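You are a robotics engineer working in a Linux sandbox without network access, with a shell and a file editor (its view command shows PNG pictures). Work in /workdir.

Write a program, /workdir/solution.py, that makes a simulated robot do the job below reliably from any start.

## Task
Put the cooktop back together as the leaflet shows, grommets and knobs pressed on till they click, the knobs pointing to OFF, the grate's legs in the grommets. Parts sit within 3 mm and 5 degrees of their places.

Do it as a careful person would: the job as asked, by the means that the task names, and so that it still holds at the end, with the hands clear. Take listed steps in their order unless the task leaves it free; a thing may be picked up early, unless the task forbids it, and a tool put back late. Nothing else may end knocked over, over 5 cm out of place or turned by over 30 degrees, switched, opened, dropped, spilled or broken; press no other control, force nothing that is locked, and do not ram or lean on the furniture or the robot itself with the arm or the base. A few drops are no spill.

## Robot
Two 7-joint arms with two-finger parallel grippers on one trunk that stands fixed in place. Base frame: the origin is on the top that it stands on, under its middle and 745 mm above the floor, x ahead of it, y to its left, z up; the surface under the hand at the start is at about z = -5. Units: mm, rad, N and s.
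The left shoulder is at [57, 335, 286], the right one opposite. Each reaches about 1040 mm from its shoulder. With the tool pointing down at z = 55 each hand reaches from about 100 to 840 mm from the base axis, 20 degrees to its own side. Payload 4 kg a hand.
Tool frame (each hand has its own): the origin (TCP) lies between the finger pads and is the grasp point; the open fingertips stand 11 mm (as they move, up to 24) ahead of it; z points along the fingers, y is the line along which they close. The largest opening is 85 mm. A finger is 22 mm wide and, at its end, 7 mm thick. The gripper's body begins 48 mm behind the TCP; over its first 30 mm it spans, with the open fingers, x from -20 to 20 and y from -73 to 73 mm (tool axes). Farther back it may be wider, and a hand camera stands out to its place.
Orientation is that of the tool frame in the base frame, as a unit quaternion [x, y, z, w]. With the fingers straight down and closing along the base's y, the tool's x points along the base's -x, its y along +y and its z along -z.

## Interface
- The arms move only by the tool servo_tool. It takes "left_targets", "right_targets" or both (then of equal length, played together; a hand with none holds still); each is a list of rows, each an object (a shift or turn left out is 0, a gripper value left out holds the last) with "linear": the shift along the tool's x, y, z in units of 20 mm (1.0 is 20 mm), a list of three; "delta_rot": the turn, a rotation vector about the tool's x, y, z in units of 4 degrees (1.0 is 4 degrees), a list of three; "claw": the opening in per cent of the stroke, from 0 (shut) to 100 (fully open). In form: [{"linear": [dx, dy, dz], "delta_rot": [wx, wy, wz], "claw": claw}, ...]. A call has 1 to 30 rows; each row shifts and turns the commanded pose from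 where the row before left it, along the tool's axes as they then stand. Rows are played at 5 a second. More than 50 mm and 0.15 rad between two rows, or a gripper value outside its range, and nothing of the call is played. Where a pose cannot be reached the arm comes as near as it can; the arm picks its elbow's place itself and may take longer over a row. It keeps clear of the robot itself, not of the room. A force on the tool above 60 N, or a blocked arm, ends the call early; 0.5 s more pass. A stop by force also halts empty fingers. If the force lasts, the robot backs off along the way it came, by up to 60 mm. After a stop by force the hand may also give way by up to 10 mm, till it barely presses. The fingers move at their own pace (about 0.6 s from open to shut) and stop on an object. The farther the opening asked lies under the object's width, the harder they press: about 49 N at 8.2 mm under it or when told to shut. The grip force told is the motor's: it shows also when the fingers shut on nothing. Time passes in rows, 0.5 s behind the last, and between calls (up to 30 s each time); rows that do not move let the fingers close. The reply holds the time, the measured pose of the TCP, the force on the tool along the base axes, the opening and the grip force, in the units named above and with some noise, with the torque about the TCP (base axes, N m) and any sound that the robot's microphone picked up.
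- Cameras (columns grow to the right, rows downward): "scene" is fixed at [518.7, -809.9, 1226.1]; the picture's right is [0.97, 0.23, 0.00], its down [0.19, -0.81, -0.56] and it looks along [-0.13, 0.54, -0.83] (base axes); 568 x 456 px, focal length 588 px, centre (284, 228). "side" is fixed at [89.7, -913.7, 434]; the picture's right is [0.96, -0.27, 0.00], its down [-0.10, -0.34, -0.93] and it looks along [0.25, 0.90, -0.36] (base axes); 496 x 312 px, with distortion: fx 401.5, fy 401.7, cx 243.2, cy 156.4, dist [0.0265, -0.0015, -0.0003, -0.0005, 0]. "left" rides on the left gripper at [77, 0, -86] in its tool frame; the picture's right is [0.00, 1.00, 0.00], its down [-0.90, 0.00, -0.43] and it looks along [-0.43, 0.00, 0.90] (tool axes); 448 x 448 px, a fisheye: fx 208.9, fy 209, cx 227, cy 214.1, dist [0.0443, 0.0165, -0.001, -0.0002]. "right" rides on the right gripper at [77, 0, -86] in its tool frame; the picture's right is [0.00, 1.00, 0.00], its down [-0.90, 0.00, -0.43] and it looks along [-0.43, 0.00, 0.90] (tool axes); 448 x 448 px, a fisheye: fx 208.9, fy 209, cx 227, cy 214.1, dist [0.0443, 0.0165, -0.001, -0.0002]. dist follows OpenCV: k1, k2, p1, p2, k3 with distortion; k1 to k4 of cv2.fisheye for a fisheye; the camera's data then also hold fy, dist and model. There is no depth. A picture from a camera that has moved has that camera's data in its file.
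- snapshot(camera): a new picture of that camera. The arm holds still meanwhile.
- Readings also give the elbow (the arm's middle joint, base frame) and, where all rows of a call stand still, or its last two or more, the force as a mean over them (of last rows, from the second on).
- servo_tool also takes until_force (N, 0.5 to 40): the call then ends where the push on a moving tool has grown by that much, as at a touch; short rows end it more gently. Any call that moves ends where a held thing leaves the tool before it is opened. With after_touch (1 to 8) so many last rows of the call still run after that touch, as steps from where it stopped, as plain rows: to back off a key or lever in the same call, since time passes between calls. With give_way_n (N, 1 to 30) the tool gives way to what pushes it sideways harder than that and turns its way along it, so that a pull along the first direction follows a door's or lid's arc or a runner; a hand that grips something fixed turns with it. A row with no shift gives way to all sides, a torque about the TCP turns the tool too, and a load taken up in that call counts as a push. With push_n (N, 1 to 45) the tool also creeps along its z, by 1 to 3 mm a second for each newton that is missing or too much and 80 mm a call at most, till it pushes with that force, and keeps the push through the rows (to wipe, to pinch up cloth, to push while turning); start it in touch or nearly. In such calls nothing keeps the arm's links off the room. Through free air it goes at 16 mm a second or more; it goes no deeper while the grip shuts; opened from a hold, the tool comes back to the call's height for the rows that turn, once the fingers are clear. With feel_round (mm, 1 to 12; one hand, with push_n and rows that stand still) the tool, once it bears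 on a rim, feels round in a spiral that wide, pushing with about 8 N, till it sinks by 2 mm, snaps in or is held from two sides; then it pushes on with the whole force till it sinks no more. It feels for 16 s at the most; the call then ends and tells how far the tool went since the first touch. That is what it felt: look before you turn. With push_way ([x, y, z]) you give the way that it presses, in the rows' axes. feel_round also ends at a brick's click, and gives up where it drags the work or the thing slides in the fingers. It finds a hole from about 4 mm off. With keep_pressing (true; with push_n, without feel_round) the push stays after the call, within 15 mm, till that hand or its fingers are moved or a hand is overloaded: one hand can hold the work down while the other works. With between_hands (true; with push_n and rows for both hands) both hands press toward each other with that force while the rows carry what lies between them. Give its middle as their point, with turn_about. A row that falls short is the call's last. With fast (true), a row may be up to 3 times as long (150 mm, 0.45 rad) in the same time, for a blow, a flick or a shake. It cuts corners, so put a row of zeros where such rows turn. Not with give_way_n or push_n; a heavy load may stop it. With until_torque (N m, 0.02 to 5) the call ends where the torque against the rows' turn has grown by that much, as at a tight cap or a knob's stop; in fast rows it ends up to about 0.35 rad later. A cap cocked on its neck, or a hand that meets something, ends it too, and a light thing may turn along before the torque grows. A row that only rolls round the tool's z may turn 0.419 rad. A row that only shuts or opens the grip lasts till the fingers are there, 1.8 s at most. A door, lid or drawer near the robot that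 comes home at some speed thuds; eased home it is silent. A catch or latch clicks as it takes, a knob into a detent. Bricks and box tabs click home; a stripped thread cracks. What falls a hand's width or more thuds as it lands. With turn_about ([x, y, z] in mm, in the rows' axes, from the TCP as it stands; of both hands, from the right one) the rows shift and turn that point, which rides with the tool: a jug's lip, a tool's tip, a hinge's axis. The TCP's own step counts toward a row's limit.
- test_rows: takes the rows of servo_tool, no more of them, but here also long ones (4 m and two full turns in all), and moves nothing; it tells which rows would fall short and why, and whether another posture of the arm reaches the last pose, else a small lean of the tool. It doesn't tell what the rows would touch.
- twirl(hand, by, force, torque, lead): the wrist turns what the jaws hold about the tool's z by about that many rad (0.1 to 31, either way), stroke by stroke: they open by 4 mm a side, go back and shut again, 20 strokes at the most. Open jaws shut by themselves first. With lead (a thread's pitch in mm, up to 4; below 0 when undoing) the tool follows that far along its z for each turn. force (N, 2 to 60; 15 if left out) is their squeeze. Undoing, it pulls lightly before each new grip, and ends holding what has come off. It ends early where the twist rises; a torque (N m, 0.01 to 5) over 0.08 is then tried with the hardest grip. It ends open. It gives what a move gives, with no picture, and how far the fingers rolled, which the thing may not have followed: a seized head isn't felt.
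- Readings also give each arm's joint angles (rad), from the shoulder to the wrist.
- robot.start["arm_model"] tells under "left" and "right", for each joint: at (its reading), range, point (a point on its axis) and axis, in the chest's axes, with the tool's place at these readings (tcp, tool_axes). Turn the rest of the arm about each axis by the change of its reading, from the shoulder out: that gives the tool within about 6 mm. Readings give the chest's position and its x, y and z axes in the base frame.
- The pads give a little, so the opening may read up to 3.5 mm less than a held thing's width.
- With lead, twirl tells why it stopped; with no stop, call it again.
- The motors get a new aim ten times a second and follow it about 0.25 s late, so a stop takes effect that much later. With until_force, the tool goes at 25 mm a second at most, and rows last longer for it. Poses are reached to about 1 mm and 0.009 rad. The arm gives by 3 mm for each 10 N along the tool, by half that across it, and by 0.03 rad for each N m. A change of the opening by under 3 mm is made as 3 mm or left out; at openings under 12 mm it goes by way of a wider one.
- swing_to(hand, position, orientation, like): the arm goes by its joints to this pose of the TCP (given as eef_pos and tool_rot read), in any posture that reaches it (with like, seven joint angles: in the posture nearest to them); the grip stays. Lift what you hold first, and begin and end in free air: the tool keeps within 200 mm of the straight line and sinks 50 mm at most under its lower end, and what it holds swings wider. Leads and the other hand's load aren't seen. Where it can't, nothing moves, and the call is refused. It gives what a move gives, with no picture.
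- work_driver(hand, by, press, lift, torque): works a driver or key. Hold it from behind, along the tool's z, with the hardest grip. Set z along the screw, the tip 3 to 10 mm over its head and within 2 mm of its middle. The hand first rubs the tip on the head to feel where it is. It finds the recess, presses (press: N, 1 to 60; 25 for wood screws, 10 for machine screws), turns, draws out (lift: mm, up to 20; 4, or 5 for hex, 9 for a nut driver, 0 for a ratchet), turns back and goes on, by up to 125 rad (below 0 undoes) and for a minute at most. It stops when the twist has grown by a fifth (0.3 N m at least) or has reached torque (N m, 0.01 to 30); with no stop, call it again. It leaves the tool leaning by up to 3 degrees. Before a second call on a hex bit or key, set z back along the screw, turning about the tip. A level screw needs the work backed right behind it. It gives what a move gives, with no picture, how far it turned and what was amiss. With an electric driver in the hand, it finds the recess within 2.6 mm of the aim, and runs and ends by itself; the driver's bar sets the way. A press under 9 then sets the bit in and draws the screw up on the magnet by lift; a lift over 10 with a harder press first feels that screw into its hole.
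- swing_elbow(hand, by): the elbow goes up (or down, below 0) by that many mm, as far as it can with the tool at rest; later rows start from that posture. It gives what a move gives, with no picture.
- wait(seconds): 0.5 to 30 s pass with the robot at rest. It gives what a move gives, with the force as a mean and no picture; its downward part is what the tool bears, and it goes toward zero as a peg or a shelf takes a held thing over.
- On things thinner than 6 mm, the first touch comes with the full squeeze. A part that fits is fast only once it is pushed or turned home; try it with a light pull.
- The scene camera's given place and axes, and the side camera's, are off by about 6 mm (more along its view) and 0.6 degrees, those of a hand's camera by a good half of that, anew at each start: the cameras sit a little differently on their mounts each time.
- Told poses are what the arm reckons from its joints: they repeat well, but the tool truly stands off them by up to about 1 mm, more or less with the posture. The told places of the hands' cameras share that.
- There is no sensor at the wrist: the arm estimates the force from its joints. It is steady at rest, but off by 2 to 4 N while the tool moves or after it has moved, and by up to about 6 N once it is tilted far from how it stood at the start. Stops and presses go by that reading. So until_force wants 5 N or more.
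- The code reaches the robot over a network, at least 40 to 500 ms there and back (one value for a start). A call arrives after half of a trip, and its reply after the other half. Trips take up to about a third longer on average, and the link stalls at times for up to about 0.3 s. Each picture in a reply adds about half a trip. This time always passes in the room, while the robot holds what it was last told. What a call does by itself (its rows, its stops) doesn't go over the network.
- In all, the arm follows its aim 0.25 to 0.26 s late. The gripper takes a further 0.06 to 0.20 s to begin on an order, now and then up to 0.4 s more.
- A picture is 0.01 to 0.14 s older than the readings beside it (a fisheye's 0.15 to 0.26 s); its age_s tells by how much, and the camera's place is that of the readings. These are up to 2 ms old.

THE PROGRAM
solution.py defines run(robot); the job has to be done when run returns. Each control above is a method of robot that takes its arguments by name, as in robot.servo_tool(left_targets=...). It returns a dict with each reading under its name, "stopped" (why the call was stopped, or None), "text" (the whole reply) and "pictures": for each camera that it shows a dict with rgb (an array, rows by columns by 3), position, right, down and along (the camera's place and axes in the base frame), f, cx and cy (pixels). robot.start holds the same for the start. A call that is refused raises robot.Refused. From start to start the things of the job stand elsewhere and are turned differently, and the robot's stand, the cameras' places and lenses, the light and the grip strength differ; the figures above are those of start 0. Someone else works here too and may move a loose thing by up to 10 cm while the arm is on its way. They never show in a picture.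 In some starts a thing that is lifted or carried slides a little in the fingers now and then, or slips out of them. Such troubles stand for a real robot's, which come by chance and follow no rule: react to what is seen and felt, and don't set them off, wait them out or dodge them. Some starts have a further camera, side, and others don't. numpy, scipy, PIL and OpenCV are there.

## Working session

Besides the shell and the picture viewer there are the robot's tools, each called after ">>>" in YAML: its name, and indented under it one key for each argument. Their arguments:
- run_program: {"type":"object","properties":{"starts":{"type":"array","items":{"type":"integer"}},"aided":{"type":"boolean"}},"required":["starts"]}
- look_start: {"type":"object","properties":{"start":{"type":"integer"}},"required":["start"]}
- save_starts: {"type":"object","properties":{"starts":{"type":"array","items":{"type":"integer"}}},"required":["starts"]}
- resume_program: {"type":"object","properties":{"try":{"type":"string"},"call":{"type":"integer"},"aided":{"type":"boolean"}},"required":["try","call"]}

Start 0 reads:
clock: 0.0
left_eef_pos: [477.8, 260.4, 316.9]
left_tool_rot: [-0.001, 1.0, 0.0, 0.001]
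left_ft_force: [0.0, 0.0, 0.0]
left_moment: [0.0, 0.0, 0.0]
left_gripper_width: 85.2
left_finger_force: 0.1
left_joint angles: [-0.499, 0.443, -1.011, 1.475, 0.375, 1.428, 2.618]
left_elbow: [210.1, 420.8, 667.8]
right_eef_pos: [431.5, -158.9, 321.4]
right_tool_rot: [0.0, 1.0, 0.0, 0.0]
right_ft_force: [0.0, 0.0, 0.0]
right_moment: [0.0, 0.0, 0.0]
right_gripper_width: 85.2
right_finger_force: 0.2
right_joint angles: [-0.073, 0.314, -0.689, 1.513, 0.201, 1.388, 2.513]
right_elbow: [185.0, -346.2, 687.1]
chest position: [0.1, 0.0, 285.9]
chest axes: [[1.0, -0.0003, 0.0], [0.0003, 1.0, 0.0], [0.0, 0.0, 1.0]]
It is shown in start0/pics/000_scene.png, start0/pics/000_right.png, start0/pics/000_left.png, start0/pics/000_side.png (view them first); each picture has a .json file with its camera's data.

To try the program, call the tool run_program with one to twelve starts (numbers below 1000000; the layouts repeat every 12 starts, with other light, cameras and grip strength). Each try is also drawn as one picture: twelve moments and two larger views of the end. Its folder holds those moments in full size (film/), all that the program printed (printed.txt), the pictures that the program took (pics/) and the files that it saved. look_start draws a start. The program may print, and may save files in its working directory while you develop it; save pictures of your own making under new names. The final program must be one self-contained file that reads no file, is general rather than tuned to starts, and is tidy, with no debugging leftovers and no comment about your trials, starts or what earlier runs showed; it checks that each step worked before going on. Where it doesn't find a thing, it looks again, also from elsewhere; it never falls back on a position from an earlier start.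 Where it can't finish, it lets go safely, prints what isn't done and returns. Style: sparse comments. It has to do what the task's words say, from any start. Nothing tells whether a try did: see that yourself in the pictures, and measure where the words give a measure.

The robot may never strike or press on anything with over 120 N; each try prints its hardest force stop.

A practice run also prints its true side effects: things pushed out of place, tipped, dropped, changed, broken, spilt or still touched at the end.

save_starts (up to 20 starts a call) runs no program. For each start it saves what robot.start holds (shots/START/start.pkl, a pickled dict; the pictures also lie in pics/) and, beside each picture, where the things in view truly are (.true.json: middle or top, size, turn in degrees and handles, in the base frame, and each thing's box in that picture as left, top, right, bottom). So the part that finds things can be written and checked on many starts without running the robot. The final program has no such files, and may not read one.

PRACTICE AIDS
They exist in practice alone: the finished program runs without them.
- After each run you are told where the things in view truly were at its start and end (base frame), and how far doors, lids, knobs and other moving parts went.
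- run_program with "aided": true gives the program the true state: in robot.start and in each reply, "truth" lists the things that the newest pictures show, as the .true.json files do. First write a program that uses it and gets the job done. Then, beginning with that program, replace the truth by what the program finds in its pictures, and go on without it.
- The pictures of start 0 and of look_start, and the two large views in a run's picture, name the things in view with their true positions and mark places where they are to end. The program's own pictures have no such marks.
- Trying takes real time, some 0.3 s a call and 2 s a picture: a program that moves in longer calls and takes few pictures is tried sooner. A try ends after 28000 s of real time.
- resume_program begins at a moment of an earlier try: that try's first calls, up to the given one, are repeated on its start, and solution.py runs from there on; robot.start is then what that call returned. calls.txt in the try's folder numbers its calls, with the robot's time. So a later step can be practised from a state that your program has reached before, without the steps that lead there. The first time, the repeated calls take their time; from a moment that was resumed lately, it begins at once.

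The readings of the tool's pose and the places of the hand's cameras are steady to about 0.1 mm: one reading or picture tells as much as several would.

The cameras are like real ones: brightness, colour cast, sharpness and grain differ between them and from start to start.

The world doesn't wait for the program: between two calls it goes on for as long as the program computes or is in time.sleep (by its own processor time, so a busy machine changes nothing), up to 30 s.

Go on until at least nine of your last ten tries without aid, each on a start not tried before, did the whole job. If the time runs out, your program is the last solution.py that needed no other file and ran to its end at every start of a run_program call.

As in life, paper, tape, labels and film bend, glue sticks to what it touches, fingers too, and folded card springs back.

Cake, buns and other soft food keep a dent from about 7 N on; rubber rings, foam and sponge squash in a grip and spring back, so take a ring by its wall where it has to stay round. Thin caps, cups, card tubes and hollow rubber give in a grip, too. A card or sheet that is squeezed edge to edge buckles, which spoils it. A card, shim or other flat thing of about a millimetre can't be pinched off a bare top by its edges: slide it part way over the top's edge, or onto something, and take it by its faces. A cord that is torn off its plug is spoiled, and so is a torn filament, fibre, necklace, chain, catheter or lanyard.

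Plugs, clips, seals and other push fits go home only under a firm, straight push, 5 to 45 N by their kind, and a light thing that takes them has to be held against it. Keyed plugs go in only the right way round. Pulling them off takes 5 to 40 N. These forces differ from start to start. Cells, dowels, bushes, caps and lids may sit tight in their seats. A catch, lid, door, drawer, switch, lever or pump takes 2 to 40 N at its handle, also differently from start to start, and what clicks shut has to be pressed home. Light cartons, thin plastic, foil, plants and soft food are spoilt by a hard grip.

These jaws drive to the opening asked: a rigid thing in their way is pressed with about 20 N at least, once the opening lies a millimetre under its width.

```bash
cd /workdir; ls -laR . | head -50; cat start0/pics/*.json; nproc; python3 -c "import cv2, scipy, numpy; print(cv2.__version__, scipy.__version__, numpy.__version__)"
```

```text
.:
total 16
drwxr-xr-x  4 agent agent 4096 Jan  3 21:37 .
drwxr-xr-x 22 root  root  4096 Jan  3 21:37 ..
drwxr-xr-x  2 agent agent 4096 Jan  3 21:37 pics
drwxr-xr-x  3 agent agent 4096 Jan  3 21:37 start0

./pics:
total 8
drwxr-xr-x 2 agent agent 4096 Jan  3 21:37 .
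drwxr-xr-x 4 agent agent 4096 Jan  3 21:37 ..

./start0:
total 12
drwxr-xr-x 3 agent agent 4096 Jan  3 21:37 .
drwxr-xr-x 4 agent agent 4096 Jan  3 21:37 ..
drwxr-xr-x 2 agent agent 4096 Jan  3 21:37 pics

./start0/pics:
total 1164
drwxr-xr-x 2 agent agent   4096 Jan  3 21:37 .
drwxr-xr-x 3 agent agent   4096 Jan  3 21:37 ..
-rw-r--r-- 1 agent agent    269 Jan  1  1970 000_left.json
-rw-r--r-- 1 agent agent 282129 Jan  1  1970 000_left.png
-rw-r--r-- 1 agent agent    271 Jan  1  1970 000_right.json
-rw-r--r-- 1 agent agent 279966 Jan  1  1970 000_right.png
-rw-r--r-- 1 agent agent    196 Jan  1  1970 000_scene.json
-rw-r--r-- 1 agent agent 377518 Jan  1  1970 000_scene.png
-rw-r--r-- 1 agent agent    274 Jan  1  1970 000_side.json
-rw-r--r-- 1 agent agent 218171 Jan  1  1970 000_side.png
{"position": [401.3, 260.6, 402.8], "right": [-0.0027, 1.0, -0.0017], "down": [0.9027, 0.0032, 0.4303], "along": [0.4303, -0.0004, -0.9027], "f": 208.9, "cx": 227.0, "cy": 214.1, "fy": 209.0, "dist": [0.0443, 0.0165, -0.001, -0.0002], "model": "fisheye", "age_s": 0.16}{"position": [354.8, -159.2, 407.7], "right": [-0.0005, 1.0, -0.0009], "down": [0.9031, 0.0009, 0.4295], "along": [0.4295, -0.0005, -0.9031], "f": 208.9, "cx": 227.0, "cy": 214.1, "fy": 209.0, "dist": [0.0443, 0.0165, -0.001, -0.0002], "model": "fisheye", "age_s": 0.185}{"position": [518.7, -809.9, 1226.1], "right": [0.9736, 0.2282, 0.0], "down": [0.1892, -0.8073, -0.5591], "along": [-0.1276, 0.5443, -0.8291], "f": 588.1, "cx": 284.0, "cy": 228.0, "age_s": 0.074}{"position": [89.7, -913.7, 434.0], "right": [0.9639, -0.2662, 0.0], "down": [-0.0951, -0.3443, -0.934], "along": [0.2486, 0.9003, -0.3572], "f": 401.5, "cx": 243.2, "cy": 156.4, "fy": 401.7, "dist": [0.0265, -0.0015, -0.0003, -0.0005, 0], "model": "radial", "age_s":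 0.091}2
4.12.0 1.16.1 2.3.5
```

View /workdir/start0/pics/000_scene.png

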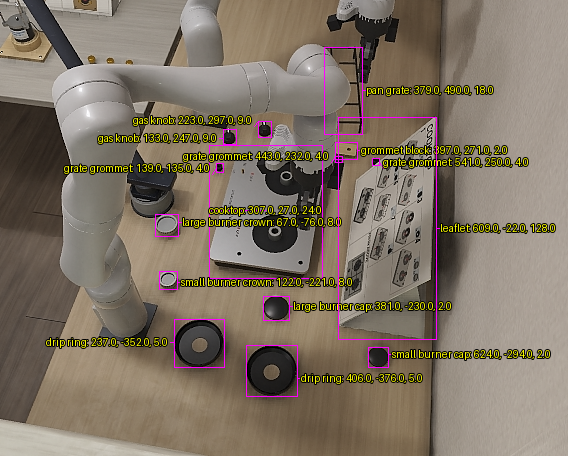

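View /workdir/start0/pics/000_right.png

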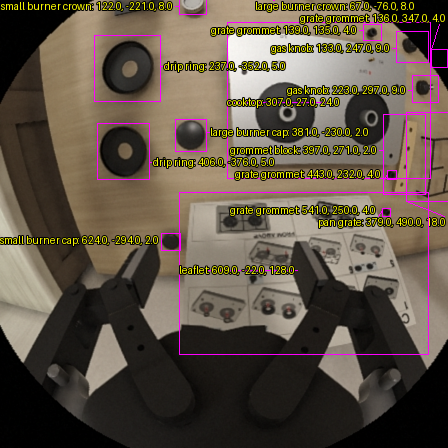

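View /workdir/start0/pics/000_left.png

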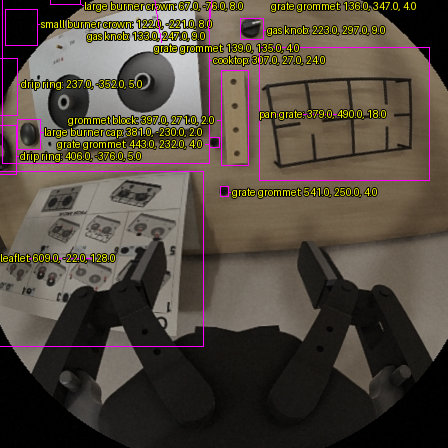

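View /workdir/start0/pics/000_side.png

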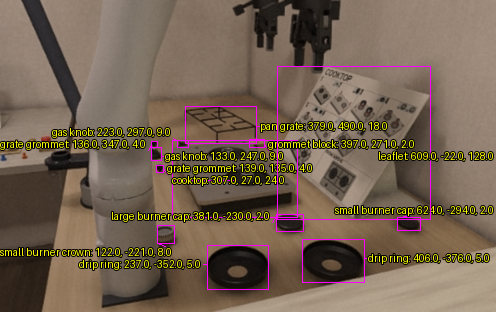

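>>> save_starts:
  starts: [0,1,2,3,4,5,6,7,8,9,10,11]

```text
shots/0: start.pkl, pics/000_scene.true.json, pics/000_right.true.json, pics/000_left.true.json, pics/000_side.true.json
shots/1: start.pkl, pics/000_scene.true.json, pics/000_right.true.json, pics/000_left.true.json, pics/000_side.true.json
shots/2: start.pkl, pics/000_scene.true.json, pics/000_right.true.json, pics/000_left.true.json, pics/000_side.true.json
shots/3: start.pkl, pics/000_scene.true.json, pics/000_right.true.json, pics/000_left.true.json, pics/000_side.true.json
shots/4: start.pkl, pics/000_scene.true.json, pics/000_right.true.json, pics/000_left.true.json, pics/000_side.true.json
shots/5: start.pkl, pics/000_scene.true.json, pics/000_right.true.json, pics/000_left.true.json, pics/000_side.true.json
shots/6: start.pkl, pics/000_scene.true.json, pics/000_right.true.json, pics/000_left.true.json, pics/000_side.true.json
shots/7: start.pkl, pics/000_scene.true.json, pics/000_right.true.json, pics/000_left.true.json, pics/000_side.true.json
shots/8: start.pkl, pics/000_scene.true.json, pics/000_right.true.json, pics/000_left.true.json, pics/000_side.true.json
shots/9: start.pkl, pics/000_scene.true.json, pics/000_right.true.json, pics/000_left.true.json, pics/000_side.true.json
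shots/10: start.pkl, pics/000_scene.true.json, pics/000_right.true.json, pics/000_left.true.json, pics/000_side.true.json
shots/11: start.pkl, pics/000_scene.true.json, pics/000_right.true.json, pics/000_left.true.json, pics/000_side.true.json
```

```bash
cd /workdir; ls shots/0 shots/0/pics; cat shots/0/pics/000_scene.true.json; echo; cat shots/0/pics/000_left.true.json; python3 -c "
import pickle
s=pickle.load(open('shots/0/start.pkl','rb'))
for k,v in s.items():
    if k=='pictures':
        for c,p in v.items(): print(c,{a:(b.shape if a=='rgb' else b) for a,b in p.items()})
    else: print(k,v)
"
```

```text
shots/0:
pics
start.pkl

shots/0/pics:
000_left.json
000_left.png
000_left.true.json
000_right.json
000_right.png
000_right.true.json
000_scene.json
000_scene.png
000_scene.true.json
000_side.json
000_side.png
000_side.true.json
{"time_s": 0.0, "things": [{"name": "cooktop", "centre": [307.0, 27.0, 24.0], "size": [360.0, 235.0, 58.0], "yaw": -86.0, "tilt": 0, "foot_top_z": [-5.0, 53.0], "box": [209, 145, 322, 278]}, {"name": "drip ring", "centre": [237.0, -352.0, 5.0], "size": [107.0, 104.0, 20.0], "yaw": 156.0, "tilt": 0, "foot_top_z": [-5.0, 15.0], "box": [174, 319, 224, 367]}, {"name": "large burner crown", "centre": [67.0, -76.0, 8.0], "size": [54.0, 54.0, 26.0], "yaw": -172.0, "tilt": 0, "foot_top_z": [-5.0, 21.0], "box": [155, 214, 178, 236]}, {"name": "large burner cap", "centre": [381.0, -230.0, 2.0], "size": [58.0, 58.0, 14.0], "yaw": -146.0, "tilt": 0, "foot_top_z": [-5.0, 9.0], "box": [263, 296, 289, 320]}, {"name": "drip ring", "centre": [406.0, -376.0, 5.0], "size": [107.0, 104.0, 20.0], "yaw": -52.0, "tilt": 0, "foot_top_z": [-5.0, 15.0], "box": [246, 345, 297, 396]}, {"name": "small burner crown", "centre": [122.0, -221.0, 8.0], "size": [40.0, 40.0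, 26.0], "yaw": -73.0, "tilt": 0, "foot_top_z": [-5.0, 21.0], "box": [159, 271, 177, 289]}, {"name": "small burner cap", "centre": [624.0, -294.0, 2.0], "size": [44.0, 44.0, 14.0], "yaw": 116.0, "tilt": 0, "foot_top_z": [-5.0, 9.0], "box": [368, 347, 388, 367]}, {"name": "pan grate", "centre": [379.0, 490.0, 18.0], "size": [316.0, 151.0, 45.0], "yaw": -78.0, "tilt": 0, "foot_top_z": [-5.0, 40.0], "box": [324, 47, 362, 134]}, {"name": "gas knob", "centre": [223.0, 297.0, 9.0], "size": [36.0, 34.0, 27.0], "yaw": 19.0, "tilt": 0, "foot_top_z": [-5.0, 22.0], "box": [258, 121, 271, 137]}, {"name": "gas knob", "centre": [133.0, 247.0, 9.0], "size": [36.0, 34.0, 27.0], "yaw": 17.0, "tilt": 0, "foot_top_z": [-5.0, 22.0], "box": [223, 129, 236, 144]}, {"name": "grate grommet", "centre": [139.0, 135.0, 4.0], "size": [18.0, 18.0, 18.0], "yaw": 159.0, "tilt": 0, "foot_top_z": [-5.0, 13.0], "box": [216, 163, 223, 172]}, {"name": "grate grommet", "centre": [136.0, 347.0, 4.0], "size": [18.0, 18.0, 18.0], "yaw": 87.0, "tilt": 0, "foot_top_z": [-5.0, 13.0]}, {"name": "grate grommet", "centre": [443.0, 232.0, 4.0], "size": [18.0, 18.0, 18.0], "yaw": -64.0, "tilt": 0, "foot_top_z": [-5.0, 13.0], "box": [335, 156, 342, 162]}, {"name": "grate grommet", "centre": [541.0, 250.0, 4.0], "size": [18.0, 18.0, 18.0], "yaw": 63.0, "tilt": 0, "foot_top_z": [-5.0, 13.0], "box": [372, 158, 379, 165]}, {"name": "grommet block", "centre": [397.0, 271.0, 2.0], "size": [40.0, 175.0, 13.0], "yaw": -86.0, "tilt": 0, "foot_top_z": [-5.0, 8.0], "box": [335, 142, 357, 159]}, {"name": "leaflet", "centre": [609.0, -22.0, 128.0], "size": [420.0, 193.0, 265.0], "yaw": -87.0, "tilt": 0, "foot_top_z": [-5.0, 261.0], "box": [338, 117, 436, 339]}]}
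{"time_s": 0.0, "things": [{"name": "cooktop", "centre": [307.0, 27.0, 24.0], "size": [360.0, 235.0, 58.0], "yaw": -86.0, "tilt": 0, "foot_top_z": [-5.0, 53.0], "box": [2, -4, 209, 163]}, {"name": "drip ring", "centre": [237.0, -352.0, 5.0], "size": [107.0, 104.0, 20.0], "yaw": 156.0, "tilt": 0, "foot_top_z": [-5.0, 15.0], "box": [-18, 58, 17, 115]}, {"name": "large burner crown", "centre": [67.0, -76.0, 8.0], "size": [54.0, 54.0, 26.0], "yaw": -172.0, "tilt": 0, "foot_top_z": [-5.0, 21.0], "box": [50, -16, 80, 4]}, {"name": "large burner cap", "centre": [381.0, -230.0, 2.0], "size": [58.0, 58.0, 14.0], "yaw": -146.0, "tilt": 0, "foot_top_z": [-5.0, 9.0], "box": [17, 119, 40, 149]}, {"name": "drip ring", "centre": [406.0, -376.0, 5.0], "size": [107.0, 104.0, 20.0], "yaw": -52.0, "tilt": 0, "foot_top_z": [-5.0, 15.0], "box": [-18, 125, 16, 174]}, {"name": "small burner crown", "centre": [122.0, -221.0, 8.0], "size": [40.0, 40.0, 26.0], "yaw": -73.0, "tilt": 0, "foot_top_z": [-5.0, 21.0], "box": [5, 9, 37, 45]}, {"name": "small burner cap", "centre": [624.0, -294.0, 2.0], "size": [44.0, 44.0, 14.0], "yaw": 116.0, "tilt": 0, "foot_top_z": [-5.0, 9.0]}, {"name": "pan grate", "centre": [379.0, 490.0, 18.0], "size": [316.0, 151.0, 45.0], "yaw": -78.0, "tilt": 0, "foot_top_z": [-5.0, 40.0], "box": [259, 47, 429, 180]}, {"name": "gas knob", "centre": [223.0, 297.0, 9.0], "size": [36.0, 34.0, 27.0], "yaw": 19.0, "tilt": 0, "foot_top_z": [-5.0, 22.0], "box": [240, 18, 263, 39]}, {"name": "gas knob", "centre": [133.0, 247.0, 9.0], "size": [36.0, 34.0, 27.0], "yaw": 17.0, "tilt": 0, "foot_top_z": [-5.0, 22.0], "box": [212, -25, 233, -4]}, {"name": "grate grommet", "centre": [139.0, 135.0, 4.0], "size": [18.0, 18.0, 18.0], "yaw": 159.0, "tilt": 0, "foot_top_z": [-5.0, 13.0], "box": [154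, -16, 169, -3]}, {"name": "grate grommet", "centre": [136.0, 347.0, 4.0], "size": [18.0, 18.0, 18.0], "yaw": 87.0, "tilt": 0, "foot_top_z": [-5.0, 13.0], "box": [271, -18, 285, -5]}, {"name": "grate grommet", "centre": [443.0, 232.0, 4.0], "size": [18.0, 18.0, 18.0], "yaw": -64.0, "tilt": 0, "foot_top_z": [-5.0, 13.0], "box": [209, 137, 219, 147]}, {"name": "grate grommet", "centre": [541.0, 250.0, 4.0], "size": [18.0, 18.0, 18.0], "yaw": 63.0, "tilt": 0, "foot_top_z": [-5.0, 13.0], "box": [220, 186, 228, 196]}, {"name": "grommet block", "centre": [397.0, 271.0, 2.0], "size": [40.0, 175.0, 13.0], "yaw": -86.0, "tilt": 0, "foot_top_z": [-5.0, 8.0], "box": [221, 70, 248, 165]}, {"name": "leaflet", "centre": [609.0, -22.0, 128.0], "size": [420.0, 193.0, 265.0], "yaw": -87.0, "tilt": 0, "foot_top_z": [-5.0, 261.0], "box": [-17, 171, 203, 346]}]}stopped None
text clock: 0.0
left_eef_pos: [477.8, 260.4, 316.9]
left_tool_rot: [-0.001, 1.0, 0.0, 0.001]
left_ft_force: [0.0, 0.0, 0.0]
left_moment: [0.0, 0.0, 0.0]
left_gripper_width: 85.2
left_finger_force: 0.1
left_joint angles: [-0.499, 0.443, -1.011, 1.475, 0.375, 1.428, 2.618]
left_elbow: [210.1, 420.8, 667.8]
right_eef_pos: [431.5, -158.9, 321.4]
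right_tool_rot: [0.0, 1.0, 0.0, 0.0]
right_ft_force: [0.0, 0.0, 0.0]
right_moment: [0.0, 0.0, 0.0]
right_gripper_width: 85.2
right_finger_force: 0.2
right_joint angles: [-0.073, 0.314, -0.689, 1.513, 0.201, 1.388, 2.513]
right_elbow: [185.0, -346.2, 687.1]
chest position: [0.1, 0.0, 285.9]
chest axes: [[1.0, -0.0003, 0.0], [0.0003, 1.0, 0.0], [0.0, 0.0, 1.0]]
clock 0.0
left_eef_pos [477.8, 260.4, 316.9]
left_tool_rot [-0.001, 1.0, 0.0, 0.001]
left_ft_force [0.0, 0.0, 0.0]
left_moment [0.0, 0.0, 0.0]
left_gripper_width 85.2
left_finger_force 0.1
left_joint angles [-0.499, 0.443, -1.011, 1.475, 0.375, 1.428, 2.618]
left_elbow [210.1, 420.8, 667.8]
right_eef_pos [431.5, -158.9, 321.4]
right_tool_rot [0.0, 1.0, 0.0, 0.0]
right_ft_force [0.0, 0.0, 0.0]
right_moment [0.0, 0.0, 0.0]
right_gripper_width 85.2
right_finger_force 0.2
right_joint angles [-0.073, 0.314, -0.689, 1.513, 0.201, 1.388, 2.513]
right_elbow [185.0, -346.2, 687.1]
chest position [0.1, 0.0, 285.9]
chest axes [[1.0, -0.0003, 0.0], [0.0003, 1.0, 0.0], [0.0, 0.0, 1.0]]
scene {'position': array([ 518.7, -809.9, 1226.1]), 'right': array([0.9736, 0.2282, 0.    ]), 'down': array([ 0.1892, -0.8073, -0.5591]), 'along': array([-0.1276,  0.5443, -0.8291]), 'f': 588.1, 'cx': 284.0, 'cy': 228.0, 'age_s': 0.074, 'rgb': (456, 568, 3)}
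right {'position': array([ 354.8, -159.2,  407.7]), 'right': array([-5.e-04,  1.e+00, -9.e-04]), 'down': array([9.031e-01, 9.000e-04, 4.295e-01]), 'along': array([ 4.295e-01, -5.000e-04, -9.031e-01]), 'f': 208.9, 'cx': 227.0, 'cy': 214.1, 'fy': 209.0, 'dist': array([ 0.0443,  0.0165, -0.001 , -0.0002]), 'model': 'fisheye', 'age_s': 0.185, 'rgb': (448, 448, 3)}
left {'position': array([401.3, 260.6, 402.8]), 'right': array([-0.0027,  1.    , -0.0017]), 'down': array([0.9027, 0.0032, 0.4303]), 'along': array([ 4.303e-01, -4.000e-04, -9.027e-01]), 'f': 208.9, 'cx': 227.0, 'cy': 214.1, 'fy': 209.0, 'dist': array([ 0.0443,  0.0165, -0.001 , -0.0002]), 'model': 'fisheye', 'age_s': 0.16, 'rgb': (448, 448, 3)}
side {'position': array([  89.7, -913.7,  434. ]), 'right': array([ 0.9639, -0.2662,  0.    ]), 'down': array([-0.0951, -0.3443, -0.934 ]), 'along': array([ 0.2486,  0.9003, -0.3572]), 'f': 401.5, 'cx': 243.2, 'cy': 156.4, 'fy': 401.7, 'dist': array([ 0.0265, -0.0015, -0.0003, -0.0005,  0.    ]), 'model': 'radial', 'age_s': 0.091, 'rgb': (312, 496, 3)}
arm_model {'left': {'at': [-0.49864, 0.44349, -1.01107, 1.4755, 0.37577, 1.42838, 2.61799], 'range': [[-3.05433, 3.05433], [-2.19911, 2.19911], [-3.05433, 3.05433], [0.03491, 2.53073], [-3.05433, 3.05433], [-2.04204, 2.04204], [-3.05433, 3.05433]], 'point': [[60.0, 330.0, -128.3], [57.4, 334.7, 0.0], [133.7, 383.5, 190.1], [210.3, 421.3, 382.4], [386.6, 313.3, 355.4], [477.4, 260.9, 340.5], [477.5, 260.6, 173.0]], 'axis': [[0.0, 0.0, -1.0], [-0.4782, 0.8782, 0.0], [0.3768, 0.2052, 0.9033], [0.4183, 0.8324, -0.3636], [0.8586, -0.493, -0.1408], [0.4979, 0.8672, -0.0002], [0.001, -0.0008, -1.0]], 'slides': [False, False, False, False, False, False, False], 'tcp': [477.6, 260.5, 31.0], 'tool_axes': [[-1.0, -0.0025, -0.001], [-0.0025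, 1.0, -0.0008], [0.001, -0.0008, -1.0]]}, 'right': {'at': [-0.07295, 0.31381, -0.68923, 1.51285, 0.20124, 1.38684, 2.51275], 'range': [[-3.05433, 3.05433], [-2.19911, 2.19911], [-3.05433, 3.05433], [0.03491, 2.53073], [-3.05433, 3.05433], [-2.04204, 2.04204], [-3.05433, 3.05433]], 'point': [[60.0, -330.0, -128.3], [59.6, -335.4, 0.0], [123.9, -346.5, 200.1], [185.2, -346.0, 401.5], [347.4, -220.3, 364.6], [431.5, -158.9, 345.3], [431.5, -158.7, 177.8]], 'axis': [[0.0, 0.0, 1.0], [0.073, 0.9973, 0.0], [-0.3079, 0.0225, -0.9512], [-0.5469, 0.8139, 0.1963], [-0.795, -0.5784, 0.1828], [-0.5883, 0.8086, -0.0002], [-0.0002, 0.0001, 1.0]], 'slides': [False, False, False, False, False, False, False], 'tcp': [431.5, -158.7, 35.8], 'tool_axes': [[-1.0, -0.0001, -0.0002], [-0.0001, 1.0, -0.0001], [0.0002, -0.0001, -1.0]]}}
```

```bash
cd /workdir; mkdir -p dev view; python3 -c "
import cv2, numpy as np
ims=[cv2.imread(f'shots/{i}/pics/000_scene.png') for i in range(12)]
print([i.shape for i in ims])
for k in range(2):
    a=ims[6*k:6*k+6]
    cv2.imwrite(f'view/scenes{k}.png',np.vstack([np.hstack(a[:3]),np.hstack(a[3:])]))
import json,pickle
for i in range(12):
    print('---',i)
    s=pickle.load(open(f'shots/{i}/start.pkl','rb'))
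    print(s['left_eef_pos'],s['right_eef_pos'],s['chest position'],s['chest axes'],s['pictures']['scene']['position'],s['pictures']['scene']['f'],list(s['pictures']))
    seen={}
    for c in ['scene','left','right','side']:
        for t in json.load(open(f'shots/{i}/pics/000_{c}.true.json'))['things']:
            seen[(t['name'],tuple(t['centre']))]=t
    for t in seen.values(): print({k:v for k,v in t.items() if k!='box'})
" > dev/truths.txt; head -c 14000 dev/truths.txt
```

```text
[(456, 568, 3), (456, 568, 3), (456, 568, 3), (456, 568, 3), (456, 568, 3), (456, 568, 3), (456, 568, 3), (456, 568, 3), (456, 568, 3), (456, 568, 3), (456, 568, 3), (456, 568, 3)]
--- 0
[477.8, 260.4, 316.9] [431.5, -158.9, 321.4] [0.1, 0.0, 285.9] [[1.0, -0.0003, 0.0], [0.0003, 1.0, 0.0], [0.0, 0.0, 1.0]] [ 518.7 -809.9 1226.1] 588.1 ['scene', 'right', 'left', 'side']
{'name': 'cooktop', 'centre': [307.0, 27.0, 24.0], 'size': [360.0, 235.0, 58.0], 'yaw': -86.0, 'tilt': 0, 'foot_top_z': [-5.0, 53.0]}
{'name': 'drip ring', 'centre': [237.0, -352.0, 5.0], 'size': [107.0, 104.0, 20.0], 'yaw': 156.0, 'tilt': 0, 'foot_top_z': [-5.0, 15.0]}
{'name': 'large burner crown', 'centre': [67.0, -76.0, 8.0], 'size': [54.0, 54.0, 26.0], 'yaw': -172.0, 'tilt': 0, 'foot_top_z': [-5.0, 21.0]}
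{'name': 'large burner cap', 'centre': [381.0, -230.0, 2.0], 'size': [58.0, 58.0, 14.0], 'yaw': -146.0, 'tilt': 0, 'foot_top_z': [-5.0, 9.0]}
{'name': 'drip ring', 'centre': [406.0, -376.0, 5.0], 'size': [107.0, 104.0, 20.0], 'yaw': -52.0, 'tilt': 0, 'foot_top_z': [-5.0, 15.0]}
{'name': 'small burner crown', 'centre': [122.0, -221.0, 8.0], 'size': [40.0, 40.0, 26.0], 'yaw': -73.0, 'tilt': 0, 'foot_top_z': [-5.0, 21.0]}
{'name': 'small burner cap', 'centre': [624.0, -294.0, 2.0], 'size': [44.0, 44.0, 14.0], 'yaw': 116.0, 'tilt': 0, 'foot_top_z': [-5.0, 9.0]}
{'name': 'pan grate', 'centre': [379.0, 490.0, 18.0], 'size': [316.0, 151.0, 45.0], 'yaw': -78.0, 'tilt': 0, 'foot_top_z': [-5.0, 40.0]}
{'name': 'gas knob', 'centre': [223.0, 297.0, 9.0], 'size': [36.0, 34.0, 27.0], 'yaw': 19.0, 'tilt': 0, 'foot_top_z': [-5.0, 22.0]}
{'name': 'gas knob', 'centre': [133.0, 247.0, 9.0], 'size': [36.0, 34.0, 27.0], 'yaw': 17.0, 'tilt': 0, 'foot_top_z': [-5.0, 22.0]}
{'name': 'grate grommet', 'centre': [139.0, 135.0, 4.0], 'size': [18.0, 18.0, 18.0], 'yaw': 159.0, 'tilt': 0, 'foot_top_z': [-5.0, 13.0]}
{'name': 'grate grommet', 'centre': [136.0, 347.0, 4.0], 'size': [18.0, 18.0, 18.0], 'yaw': 87.0, 'tilt': 0, 'foot_top_z': [-5.0, 13.0]}
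{'name': 'grate grommet', 'centre': [443.0, 232.0, 4.0], 'size': [18.0, 18.0, 18.0], 'yaw': -64.0, 'tilt': 0, 'foot_top_z': [-5.0, 13.0]}
{'name': 'grate grommet', 'centre': [541.0, 250.0, 4.0], 'size': [18.0, 18.0, 18.0], 'yaw': 63.0, 'tilt': 0, 'foot_top_z': [-5.0, 13.0]}
{'name': 'grommet block', 'centre': [397.0, 271.0, 2.0], 'size': [40.0, 175.0, 13.0], 'yaw': -86.0, 'tilt': 0, 'foot_top_z': [-5.0, 8.0]}
{'name': 'leaflet', 'centre': [609.0, -22.0, 128.0], 'size': [420.0, 193.0, 265.0], 'yaw': -87.0, 'tilt': 0, 'foot_top_z': [-5.0, 261.0]}
--- 1
[426.6, 171.3, 344.6] [510.3, -301.3, 252.3] [0.2, 0.0, 285.9] [[1.0, 0.0, 0.0], [0.0, 1.0, 0.0], [0.0, 0.0, 1.0]] [452.  873.9 897. ] 418.7 ['scene', 'right', 'left', 'side']
{'name': 'cooktop', 'centre': [344.0, 13.0, 23.0], 'size': [360.0, 235.0, 58.0], 'yaw': -86.0, 'tilt': 0, 'foot_top_z': [-6.0, 52.0]}
{'name': 'drip ring', 'centre': [260.0, -372.0, 4.0], 'size': [107.0, 104.0, 20.0], 'yaw': 165.0, 'tilt': 0, 'foot_top_z': [-6.0, 14.0]}
{'name': 'large burner crown', 'centre': [170.0, -81.0, 7.0], 'size': [54.0, 54.0, 26.0], 'yaw': -66.0, 'tilt': 0, 'foot_top_z': [-6.0, 20.0]}
{'name': 'large burner cap', 'centre': [302.0, -224.0, 1.0], 'size': [58.0, 58.0, 14.0], 'yaw': 3.0, 'tilt': 0, 'foot_top_z': [-6.0, 8.0]}
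{'name': 'drip ring', 'centre': [429.0, -269.0, 4.0], 'size': [107.0, 104.0, 20.0], 'yaw': -113.0, 'tilt': 0, 'foot_top_z': [-6.0, 14.0]}
{'name': 'small burner crown', 'centre': [528.0, -451.0, 7.0], 'size': [40.0, 40.0, 26.0], 'yaw': -167.0, 'tilt': 0, 'foot_top_z': [-6.0, 20.0]}
{'name': 'small burner cap', 'centre': [575.0, -300.0, 1.0], 'size': [44.0, 44.0, 14.0], 'yaw': -123.0, 'tilt': 0, 'foot_top_z': [-6.0, 8.0]}
{'name': 'pan grate', 'centre': [391.0, 499.0, 16.0], 'size': [316.0, 151.0, 45.0], 'yaw': -89.0, 'tilt': 0, 'foot_top_z': [-6.0, 39.0]}
{'name': 'gas knob', 'centre': [133.0, 83.0, 7.0], 'size': [36.0, 34.0, 27.0], 'yaw': 151.0, 'tilt': 0, 'foot_top_z': [-6.0, 21.0]}
{'name': 'gas knob', 'centre': [486.0, 124.0, 7.0], 'size': [36.0, 34.0, 27.0], 'yaw': 93.0, 'tilt': 0, 'foot_top_z': [-6.0, 21.0]}
{'name': 'grate grommet', 'centre': [153.0, 321.0, 3.0], 'size': [18.0, 18.0, 18.0], 'yaw': 6.0, 'tilt': 0, 'foot_top_z': [-6.0, 12.0]}
{'name': 'grate grommet', 'centre': [190.0, 98.0, 3.0], 'size': [18.0, 18.0, 18.0], 'yaw': -41.0, 'tilt': 0, 'foot_top_z': [-6.0, 12.0]}
{'name': 'grate grommet', 'centre': [457.0, 228.0, 3.0], 'size': [18.0, 18.0, 18.0], 'yaw': 25.0, 'tilt': 0, 'foot_top_z': [-6.0, 12.0]}
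{'name': 'grate grommet', 'centre': [553.0, 331.0, 3.0], 'size': [18.0, 18.0, 18.0], 'yaw': 113.0, 'tilt': 0, 'foot_top_z': [-6.0, 12.0]}
{'name': 'grommet block', 'centre': [434.0, 257.0, 0.0], 'size': [40.0, 175.0, 13.0], 'yaw': -86.0, 'tilt': 0, 'foot_top_z': [-6.0, 7.0]}
{'name': 'leaflet', 'centre': [622.0, 31.0, 127.0], 'size': [420.0, 193.0, 265.0], 'yaw': -86.0, 'tilt': 0, 'foot_top_z': [-6.0, 259.0]}
--- 2
[433.7, 328.2, 290.8] [458.6, -32.3, 254.2] [0.2, 0.0, 285.7] [[1.0, -0.0002, 0.0], [0.0002, 1.0, 0.0], [0.0, 0.0, 1.0]] [ -639.6 -1053.8  1249.4] 626.4 ['scene', 'right', 'left', 'side']
{'name': 'cooktop', 'centre': [284.0, 86.0, 24.0], 'size': [360.0, 235.0, 58.0], 'yaw': -178.0, 'tilt': 0, 'foot_top_z': [-5.0, 53.0]}
{'name': 'drip ring', 'centre': [300.0, -299.0, 5.0], 'size': [107.0, 104.0, 20.0], 'yaw': 106.0, 'tilt': 0, 'foot_top_z': [-5.0, 15.0]}
{'name': 'large burner crown', 'centre': [136.0, -162.0, 8.0], 'size': [54.0, 54.0, 26.0], 'yaw': -76.0, 'tilt': 0, 'foot_top_z': [-5.0, 21.0]}
{'name': 'large burner cap', 'centre': [221.0, -117.0, 2.0], 'size': [58.0, 58.0, 14.0], 'yaw': -101.0, 'tilt': 0, 'foot_top_z': [-5.0, 9.0]}
{'name': 'drip ring', 'centre': [472.0, -330.0, 5.0], 'size': [107.0, 104.0, 20.0], 'yaw': 143.0, 'tilt': 0, 'foot_top_z': [-5.0, 15.0]}
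{'name': 'small burner crown', 'centre': [455.0, -102.0, 8.0], 'size': [40.0, 40.0, 26.0], 'yaw': -113.0, 'tilt': 0, 'foot_top_z': [-5.0, 21.0]}
{'name': 'small burner cap', 'centre': [496.0, -186.0, 2.0], 'size': [44.0, 44.0, 14.0], 'yaw': -44.0, 'tilt': 0, 'foot_top_z': [-5.0, 9.0]}
{'name': 'pan grate', 'centre': [245.0, 528.0, 18.0], 'size': [316.0, 151.0, 45.0], 'yaw': -17.0, 'tilt': 0, 'foot_top_z': [-5.0, 40.0]}
{'name': 'gas knob', 'centre': [214.0, 339.0, 9.0], 'size': [36.0, 34.0, 27.0], 'yaw': 106.0, 'tilt': 0, 'foot_top_z': [-5.0, 22.0]}
{'name': 'gas knob', 'centre': [264.0, 250.0, 9.0], 'size': [36.0, 34.0, 27.0], 'yaw': -14.0, 'tilt': 0, 'foot_top_z': [-5.0, 22.0]}
{'name': 'grate grommet', 'centre': [141.0, 249.0, 4.0], 'size': [18.0, 18.0, 18.0], 'yaw': -81.0, 'tilt': 0, 'foot_top_z': [-5.0, 13.0]}
{'name': 'grate grommet', 'centre': [389.0, 295.0, 4.0], 'size': [18.0, 18.0, 18.0], 'yaw': 8.0, 'tilt': 0, 'foot_top_z': [-5.0, 13.0]}
{'name': 'grate grommet', 'centre': [505.0, 456.0, 4.0], 'size': [18.0, 18.0, 18.0], 'yaw': 88.0, 'tilt': 0, 'foot_top_z': [-5.0, 13.0]}
{'name': 'grate grommet', 'centre': [507.0, 411.0, 4.0], 'size': [18.0, 18.0, 18.0], 'yaw': 69.0, 'tilt': 0, 'foot_top_z': [-5.0, 13.0]}
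{'name': 'leaflet', 'centre': [610.0, 117.0, 128.0], 'size': [420.0, 193.0, 265.0], 'yaw': -89.0, 'tilt': 0, 'foot_top_z': [-5.0, 261.0]}
{'name': 'grommet block', 'centre': [420.0, 355.0, 2.0], 'size': [40.0, 175.0, 13.0], 'yaw': -89.0, 'tilt': 0, 'foot_top_z': [-5.0, 8.0]}
--- 3
[426.7, 475.9, 327.0] [376.0, 24.2, 282.6] [0.3, -0.1, 285.8] [[1.0, 0.0, 0.0], [0.0, 1.0, 0.0], [0.0, 0.0, 1.0]] [  44.  1049.7  754.4] 420.1 ['scene', 'right', 'left', 'side']
{'name': 'cooktop', 'centre': [346.0, 219.0, 23.0], 'size': [360.0, 235.0, 58.0], 'yaw': -96.0, 'tilt': 0, 'foot_top_z': [-6.0, 52.0]}
{'name': 'drip ring', 'centre': [163.0, -184.0, 4.0], 'size': [107.0, 104.0, 20.0], 'yaw': 121.0, 'tilt': 0, 'foot_top_z': [-6.0, 14.0]}
{'name': 'large burner crown', 'centre': [152.0, 76.0, 7.0], 'size': [54.0, 54.0, 26.0], 'yaw': -16.0, 'tilt': 0, 'foot_top_z': [-6.0, 20.0]}
{'name': 'large burner cap', 'centre': [456.0, -79.0, 1.0], 'size': [58.0, 58.0, 14.0], 'yaw': -36.0, 'tilt': 0, 'foot_top_z': [-6.0, 8.0]}
{'name': 'drip ring', 'centre': [501.0, -226.0, 4.0], 'size': [107.0, 104.0, 20.0], 'yaw': 138.0, 'tilt': 0, 'foot_top_z': [-6.0, 14.0]}
{'name': 'small burner crown', 'centre': [618.0, -38.0, 7.0], 'size': [40.0, 40.0, 26.0], 'yaw': 31.0, 'tilt': 0, 'foot_top_z': [-6.0, 20.0]}
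{'name': 'small burner cap', 'centre': [354.0, -39.0, 1.0], 'size': [44.0, 44.0, 14.0], 'yaw': -10.0, 'tilt': 0, 'foot_top_z': [-6.0, 8.0]}
{'name': 'pan grate', 'centre': [253.0, 633.0, 17.0], 'size': [316.0, 151.0, 45.0], 'yaw': 167.0, 'tilt': 0, 'foot_top_z': [-6.0, 39.0]}
{'name': 'gas knob', 'centre': [172.0, 197.0, 8.0], 'size': [36.0, 34.0, 27.0], 'yaw': -5.0, 'tilt': 0, 'foot_top_z': [-6.0, 21.0]}
{'name': 'gas knob', 'centre': [486.0, 544.0, 8.0], 'size': [36.0, 34.0, 27.0], 'yaw': -168.0, 'tilt': 0, 'foot_top_z': [-6.0, 21.0]}
{'name': 'grate grommet', 'centre': [163.0, 441.0, 3.0], 'size': [18.0, 18.0, 18.0], 'yaw': 34.0, 'tilt': 0, 'foot_top_z': [-6.0, 12.0]}
{'name': 'grate grommet', 'centre': [145.0, 398.0, 3.0], 'size': [18.0, 18.0, 18.0], 'yaw': 24.0, 'tilt': 0, 'foot_top_z': [-6.0, 12.0]}
{'name': 'grate grommet', 'centre': [603.0, 552.0, 3.0], 'size': [18.0, 18.0, 18.0], 'yaw': 87.0, 'tilt': 0, 'foot_top_z': [-6.0, 12.0]}
{'name': 'grate grommet', 'centre': [545.0, 533.0, 3.0], 'size': [18.0, 18.0, 18.0], 'yaw': -175.0, 'tilt': 0, 'foot_top_z': [-6.0, 12.0]}
{'name': 'grommet block', 'centre': [429.0, 465.0, 1.0], 'size': [40.0, 175.0, 13.0], 'yaw': -89.0, 'tilt': 0, 'foot_top_z': [-6.0, 7.0]}
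{'name': 'leaflet', 'centre': [614.0, 223.0, 127.0], 'size': [420.0, 193.0, 265.0], 'yaw': -91.0, 'tilt': 0, 'foot_top_z': [-6.0, 260.0]}
--- 4
[508.6, 529.3, 282.6] [376.1, 9.3, 295.5] [-0.1, -0.1, 285.7] [[1.0, 0.0, 0.0], [0.0, 1.0, 0.0], [0.0, 0.0, 1.0]] [-154.7  169.7 1229.8] 503.0 ['scene', 'right', 'left', 'side']
{'name': 'cooktop', 'centre': [344.0, 133.0, 27.0], 'size': [360.0, 235.0, 58.0], 'yaw': -100.0, 'tilt': 0, 'foot_top_z': [-2.0, 56.0]}
{'name': 'drip ring', 'centre': [137.0, -165.0, 8.0], 'size': [107.0, 104.0, 20.0], 'yaw': -92.0, 'tilt': 0, 'foot_top_z': [-2.0, 18.0]}
{'name': 'large burner crown', 'centre': [257.0, -231.0, 11.0], 'size': [54.0, 54.0, 26.0], 'yaw': 122.0, 'tilt': 0, 'foot_top_z': [-2.0, 24.0]}
{'name': 'large burner cap', 'centre': [114.0, 45.0, 5.0], 'size': [58.0, 58.0, 14.0], 'yaw': 35.0, 'tilt': 0, 'foot_top_z': [-2.0, 12.0]}
{'name': 'drip ring', 'centre': [477.0, -300.0, 8.0], 'size': [107.0, 104.0, 20.0], 'yaw': 42.0, 'tilt': 0, 'foot_top_z': [-2.0, 18.0]}
{'name': 'small burner crown', 'centre': [572.0, -161.0, 11.0], 'size': [40.0, 40.0, 26.0], 'yaw': 165.0, 'tilt': 0, 'foot_top_z': [-2.0, 24.0]}
{'name': 'small burner cap', 'centre': [280.0, -105.0, 5.0], 'size': [44.0, 44.0, 14.0], 'yaw': 54.0, 'tilt': 0, 'foot_top_z': [-2.0, 12.0]}
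{'name': 'pan grate', 'centre': [537.0, 625.0, 20.0], 'size': [316.0, 151.0, 45.0], 'yaw': -148.0, 'tilt': 0, 'foot_top_z': [-2.0, 43.0]}
{'name': 'gas knob', 'centre': [134.0, 183.0, 11.0], 'size': [36.0, 34.0, 27.0], 'yaw': -37.0, 'tilt': 0, 'foot_top_z': [-2.0, 25.0]}
{'name': 'gas knob', 'centre': [266.0, 428.0, 11.0], 'size': [36.0, 34.0, 27.0], 'yaw': 127.0, 'tilt': 0, 'foot_top_z': [-2.0, 25.0]}
{'name': 'grate grommet', 'centre': [499.0, 355.0, 7.0], 'size': [18.0, 18.0, 18.0], 'yaw': 58.0, 'tilt': 0, 'foot_top_z': [-2.0, 16.0]}
{'name': 'grate grommet', 'centre': [312.0, 541.0, 7.0], 'size': [18.0, 18.0, 18.0], 'yaw': -41.0, 'tilt': 0, 'foot_top_z': [-2.0, 16.0]}
{'name': 'grate grommet', 'centre': [607.0, 417.0, 7.0], 'size': [18.0, 18.0, 18.0], 'yaw': -142.0, 'tilt': 0, 'foot_top_z': [-2.0, 16.0]}
{'name': 'grate grommet', 'centre': [395.0, 352.0, 7.0], 'size': [18.0, 18.0, 18.0], 'yaw': 97.0, 'tilt': 0, 'foot_top_z': [-2.0, 16.0]}
{'name': 'grommet block', 'centre': [470.0, 400.0, 4.0], 'size': [40.0, 175.0, 13.0], 'yaw': -95.0, 'tilt': 0, 'foot_top_z': [-2.0, 11.0]}
{'name': 'leaflet', 'centre': [640.0, 139.0, 131.0], 'size': [420.0, 193.0, 265.0], 'yaw': -95.0, 'tilt': 0, 'foot_top_z': [-2.0, 263.0]}
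--- 5
[421.0, 183.2, 327.3] [430.7, -159.1, 304.8] [0.0, -0.0, 285.8] [[1.0, -0.0003, 0.0], [0.0003, 1.0, 0.0], [0.0, 0.0, 1.0]] [ 272.  -761.   766.2] 463.0 ['scene', 'right', 'left', 'side']
{'name': 'cooktop', 'centre': [311.0, 10.0, 23.0], 'size': [360.0, 235.0, 58.0], 'yaw': -94.0, 'tilt': 0, 'foot_top_z': [-6.0, 52.0]}
{'name': 'drip ring', 'centre': [203.0, -406.0, 4.0], 'size': [107.0, 104.0, 20.0], 'yaw': -105.0, 'tilt': 0, 'foot_top_z': [-6.0, 14.0]}
{'name': 'large burner crown', 'centre': [106.0, -122.0, 7.0], 'size': [54.0, 54.0, 26.0], 'yaw': 72.0, 'tilt': 0, 'foot_top_z': [-6.0, 20.0]}
{'name': 'large burner cap', 'centre': [184.0, -280.0, 1.0], 'size': [58.0, 58.0, 14.0], 'yaw': 114.0, 'tilt': 0, 'foot_top_z': [-6.0, 8.0]}
{'name': 'drip ring', 'centre': [397.0, -292.0, 4.0], 'size': [107.0, 104.0, 20.0], 'yaw': 95.0, 'tilt': 0, 'foot_top_z': [-6.0, 14.0]}
{'name': 'small burner crown', 'centre': [390.0, -414.0, 7.0], 'size': [40.0, 40.0, 26.0], 'yaw': 92.0, 'tilt': 0, 'foot_top_z': [-6.0, 20.0]}
{'name': 'small burner cap', 'centre': [528.0, -304.0, 1.0], 'size': [44.0, 44.0, 14.0], 'yaw': -1.0, 'tilt': 0, 'foot_top_z': [-6.0, 8.0]}
{'name': 'pan grate', 'centre': [385.0, 476.0, 17.0], 'size': [316.0, 151.0, 45.0], 'yaw': -35.0, 'tilt': 0, 'foot_top_z': [-6.0, 39.0]}
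{'name': 'gas knob', 'centre': [86.0, 25.0, 8.0], 'size': [36.0, 34.0, 27.0], 'yaw': 35.0, 'tilt': 0, 'foot_top_z': [-6.0, 21.0]}
{'name': 'gas knob', 'centre': [166.0, 210.0, 8.0], 'size': [36.0, 34.0, 27.0], 'yaw': -95.0, 'tilt': 0, 'foot_top_z': [-6.0, 21.0]}
{'name': 'grate grommet', 'centre': [474.0, 226.0, 3.0], 'size': [18.0, 18.0, 18.0], 'yaw': 180.0, 'tilt': 0, 'foot_top_z': [-6.0, 12.0]}
{'name': 'grate grommet', 'centre': [99.0, 174.0, 3.0], 'size': [18.0, 18.0, 18.0], 'yaw': 22.0, 'tilt': 0, 'foot_top_z': [-6.0, 12.0]}
{'name': 'g
```

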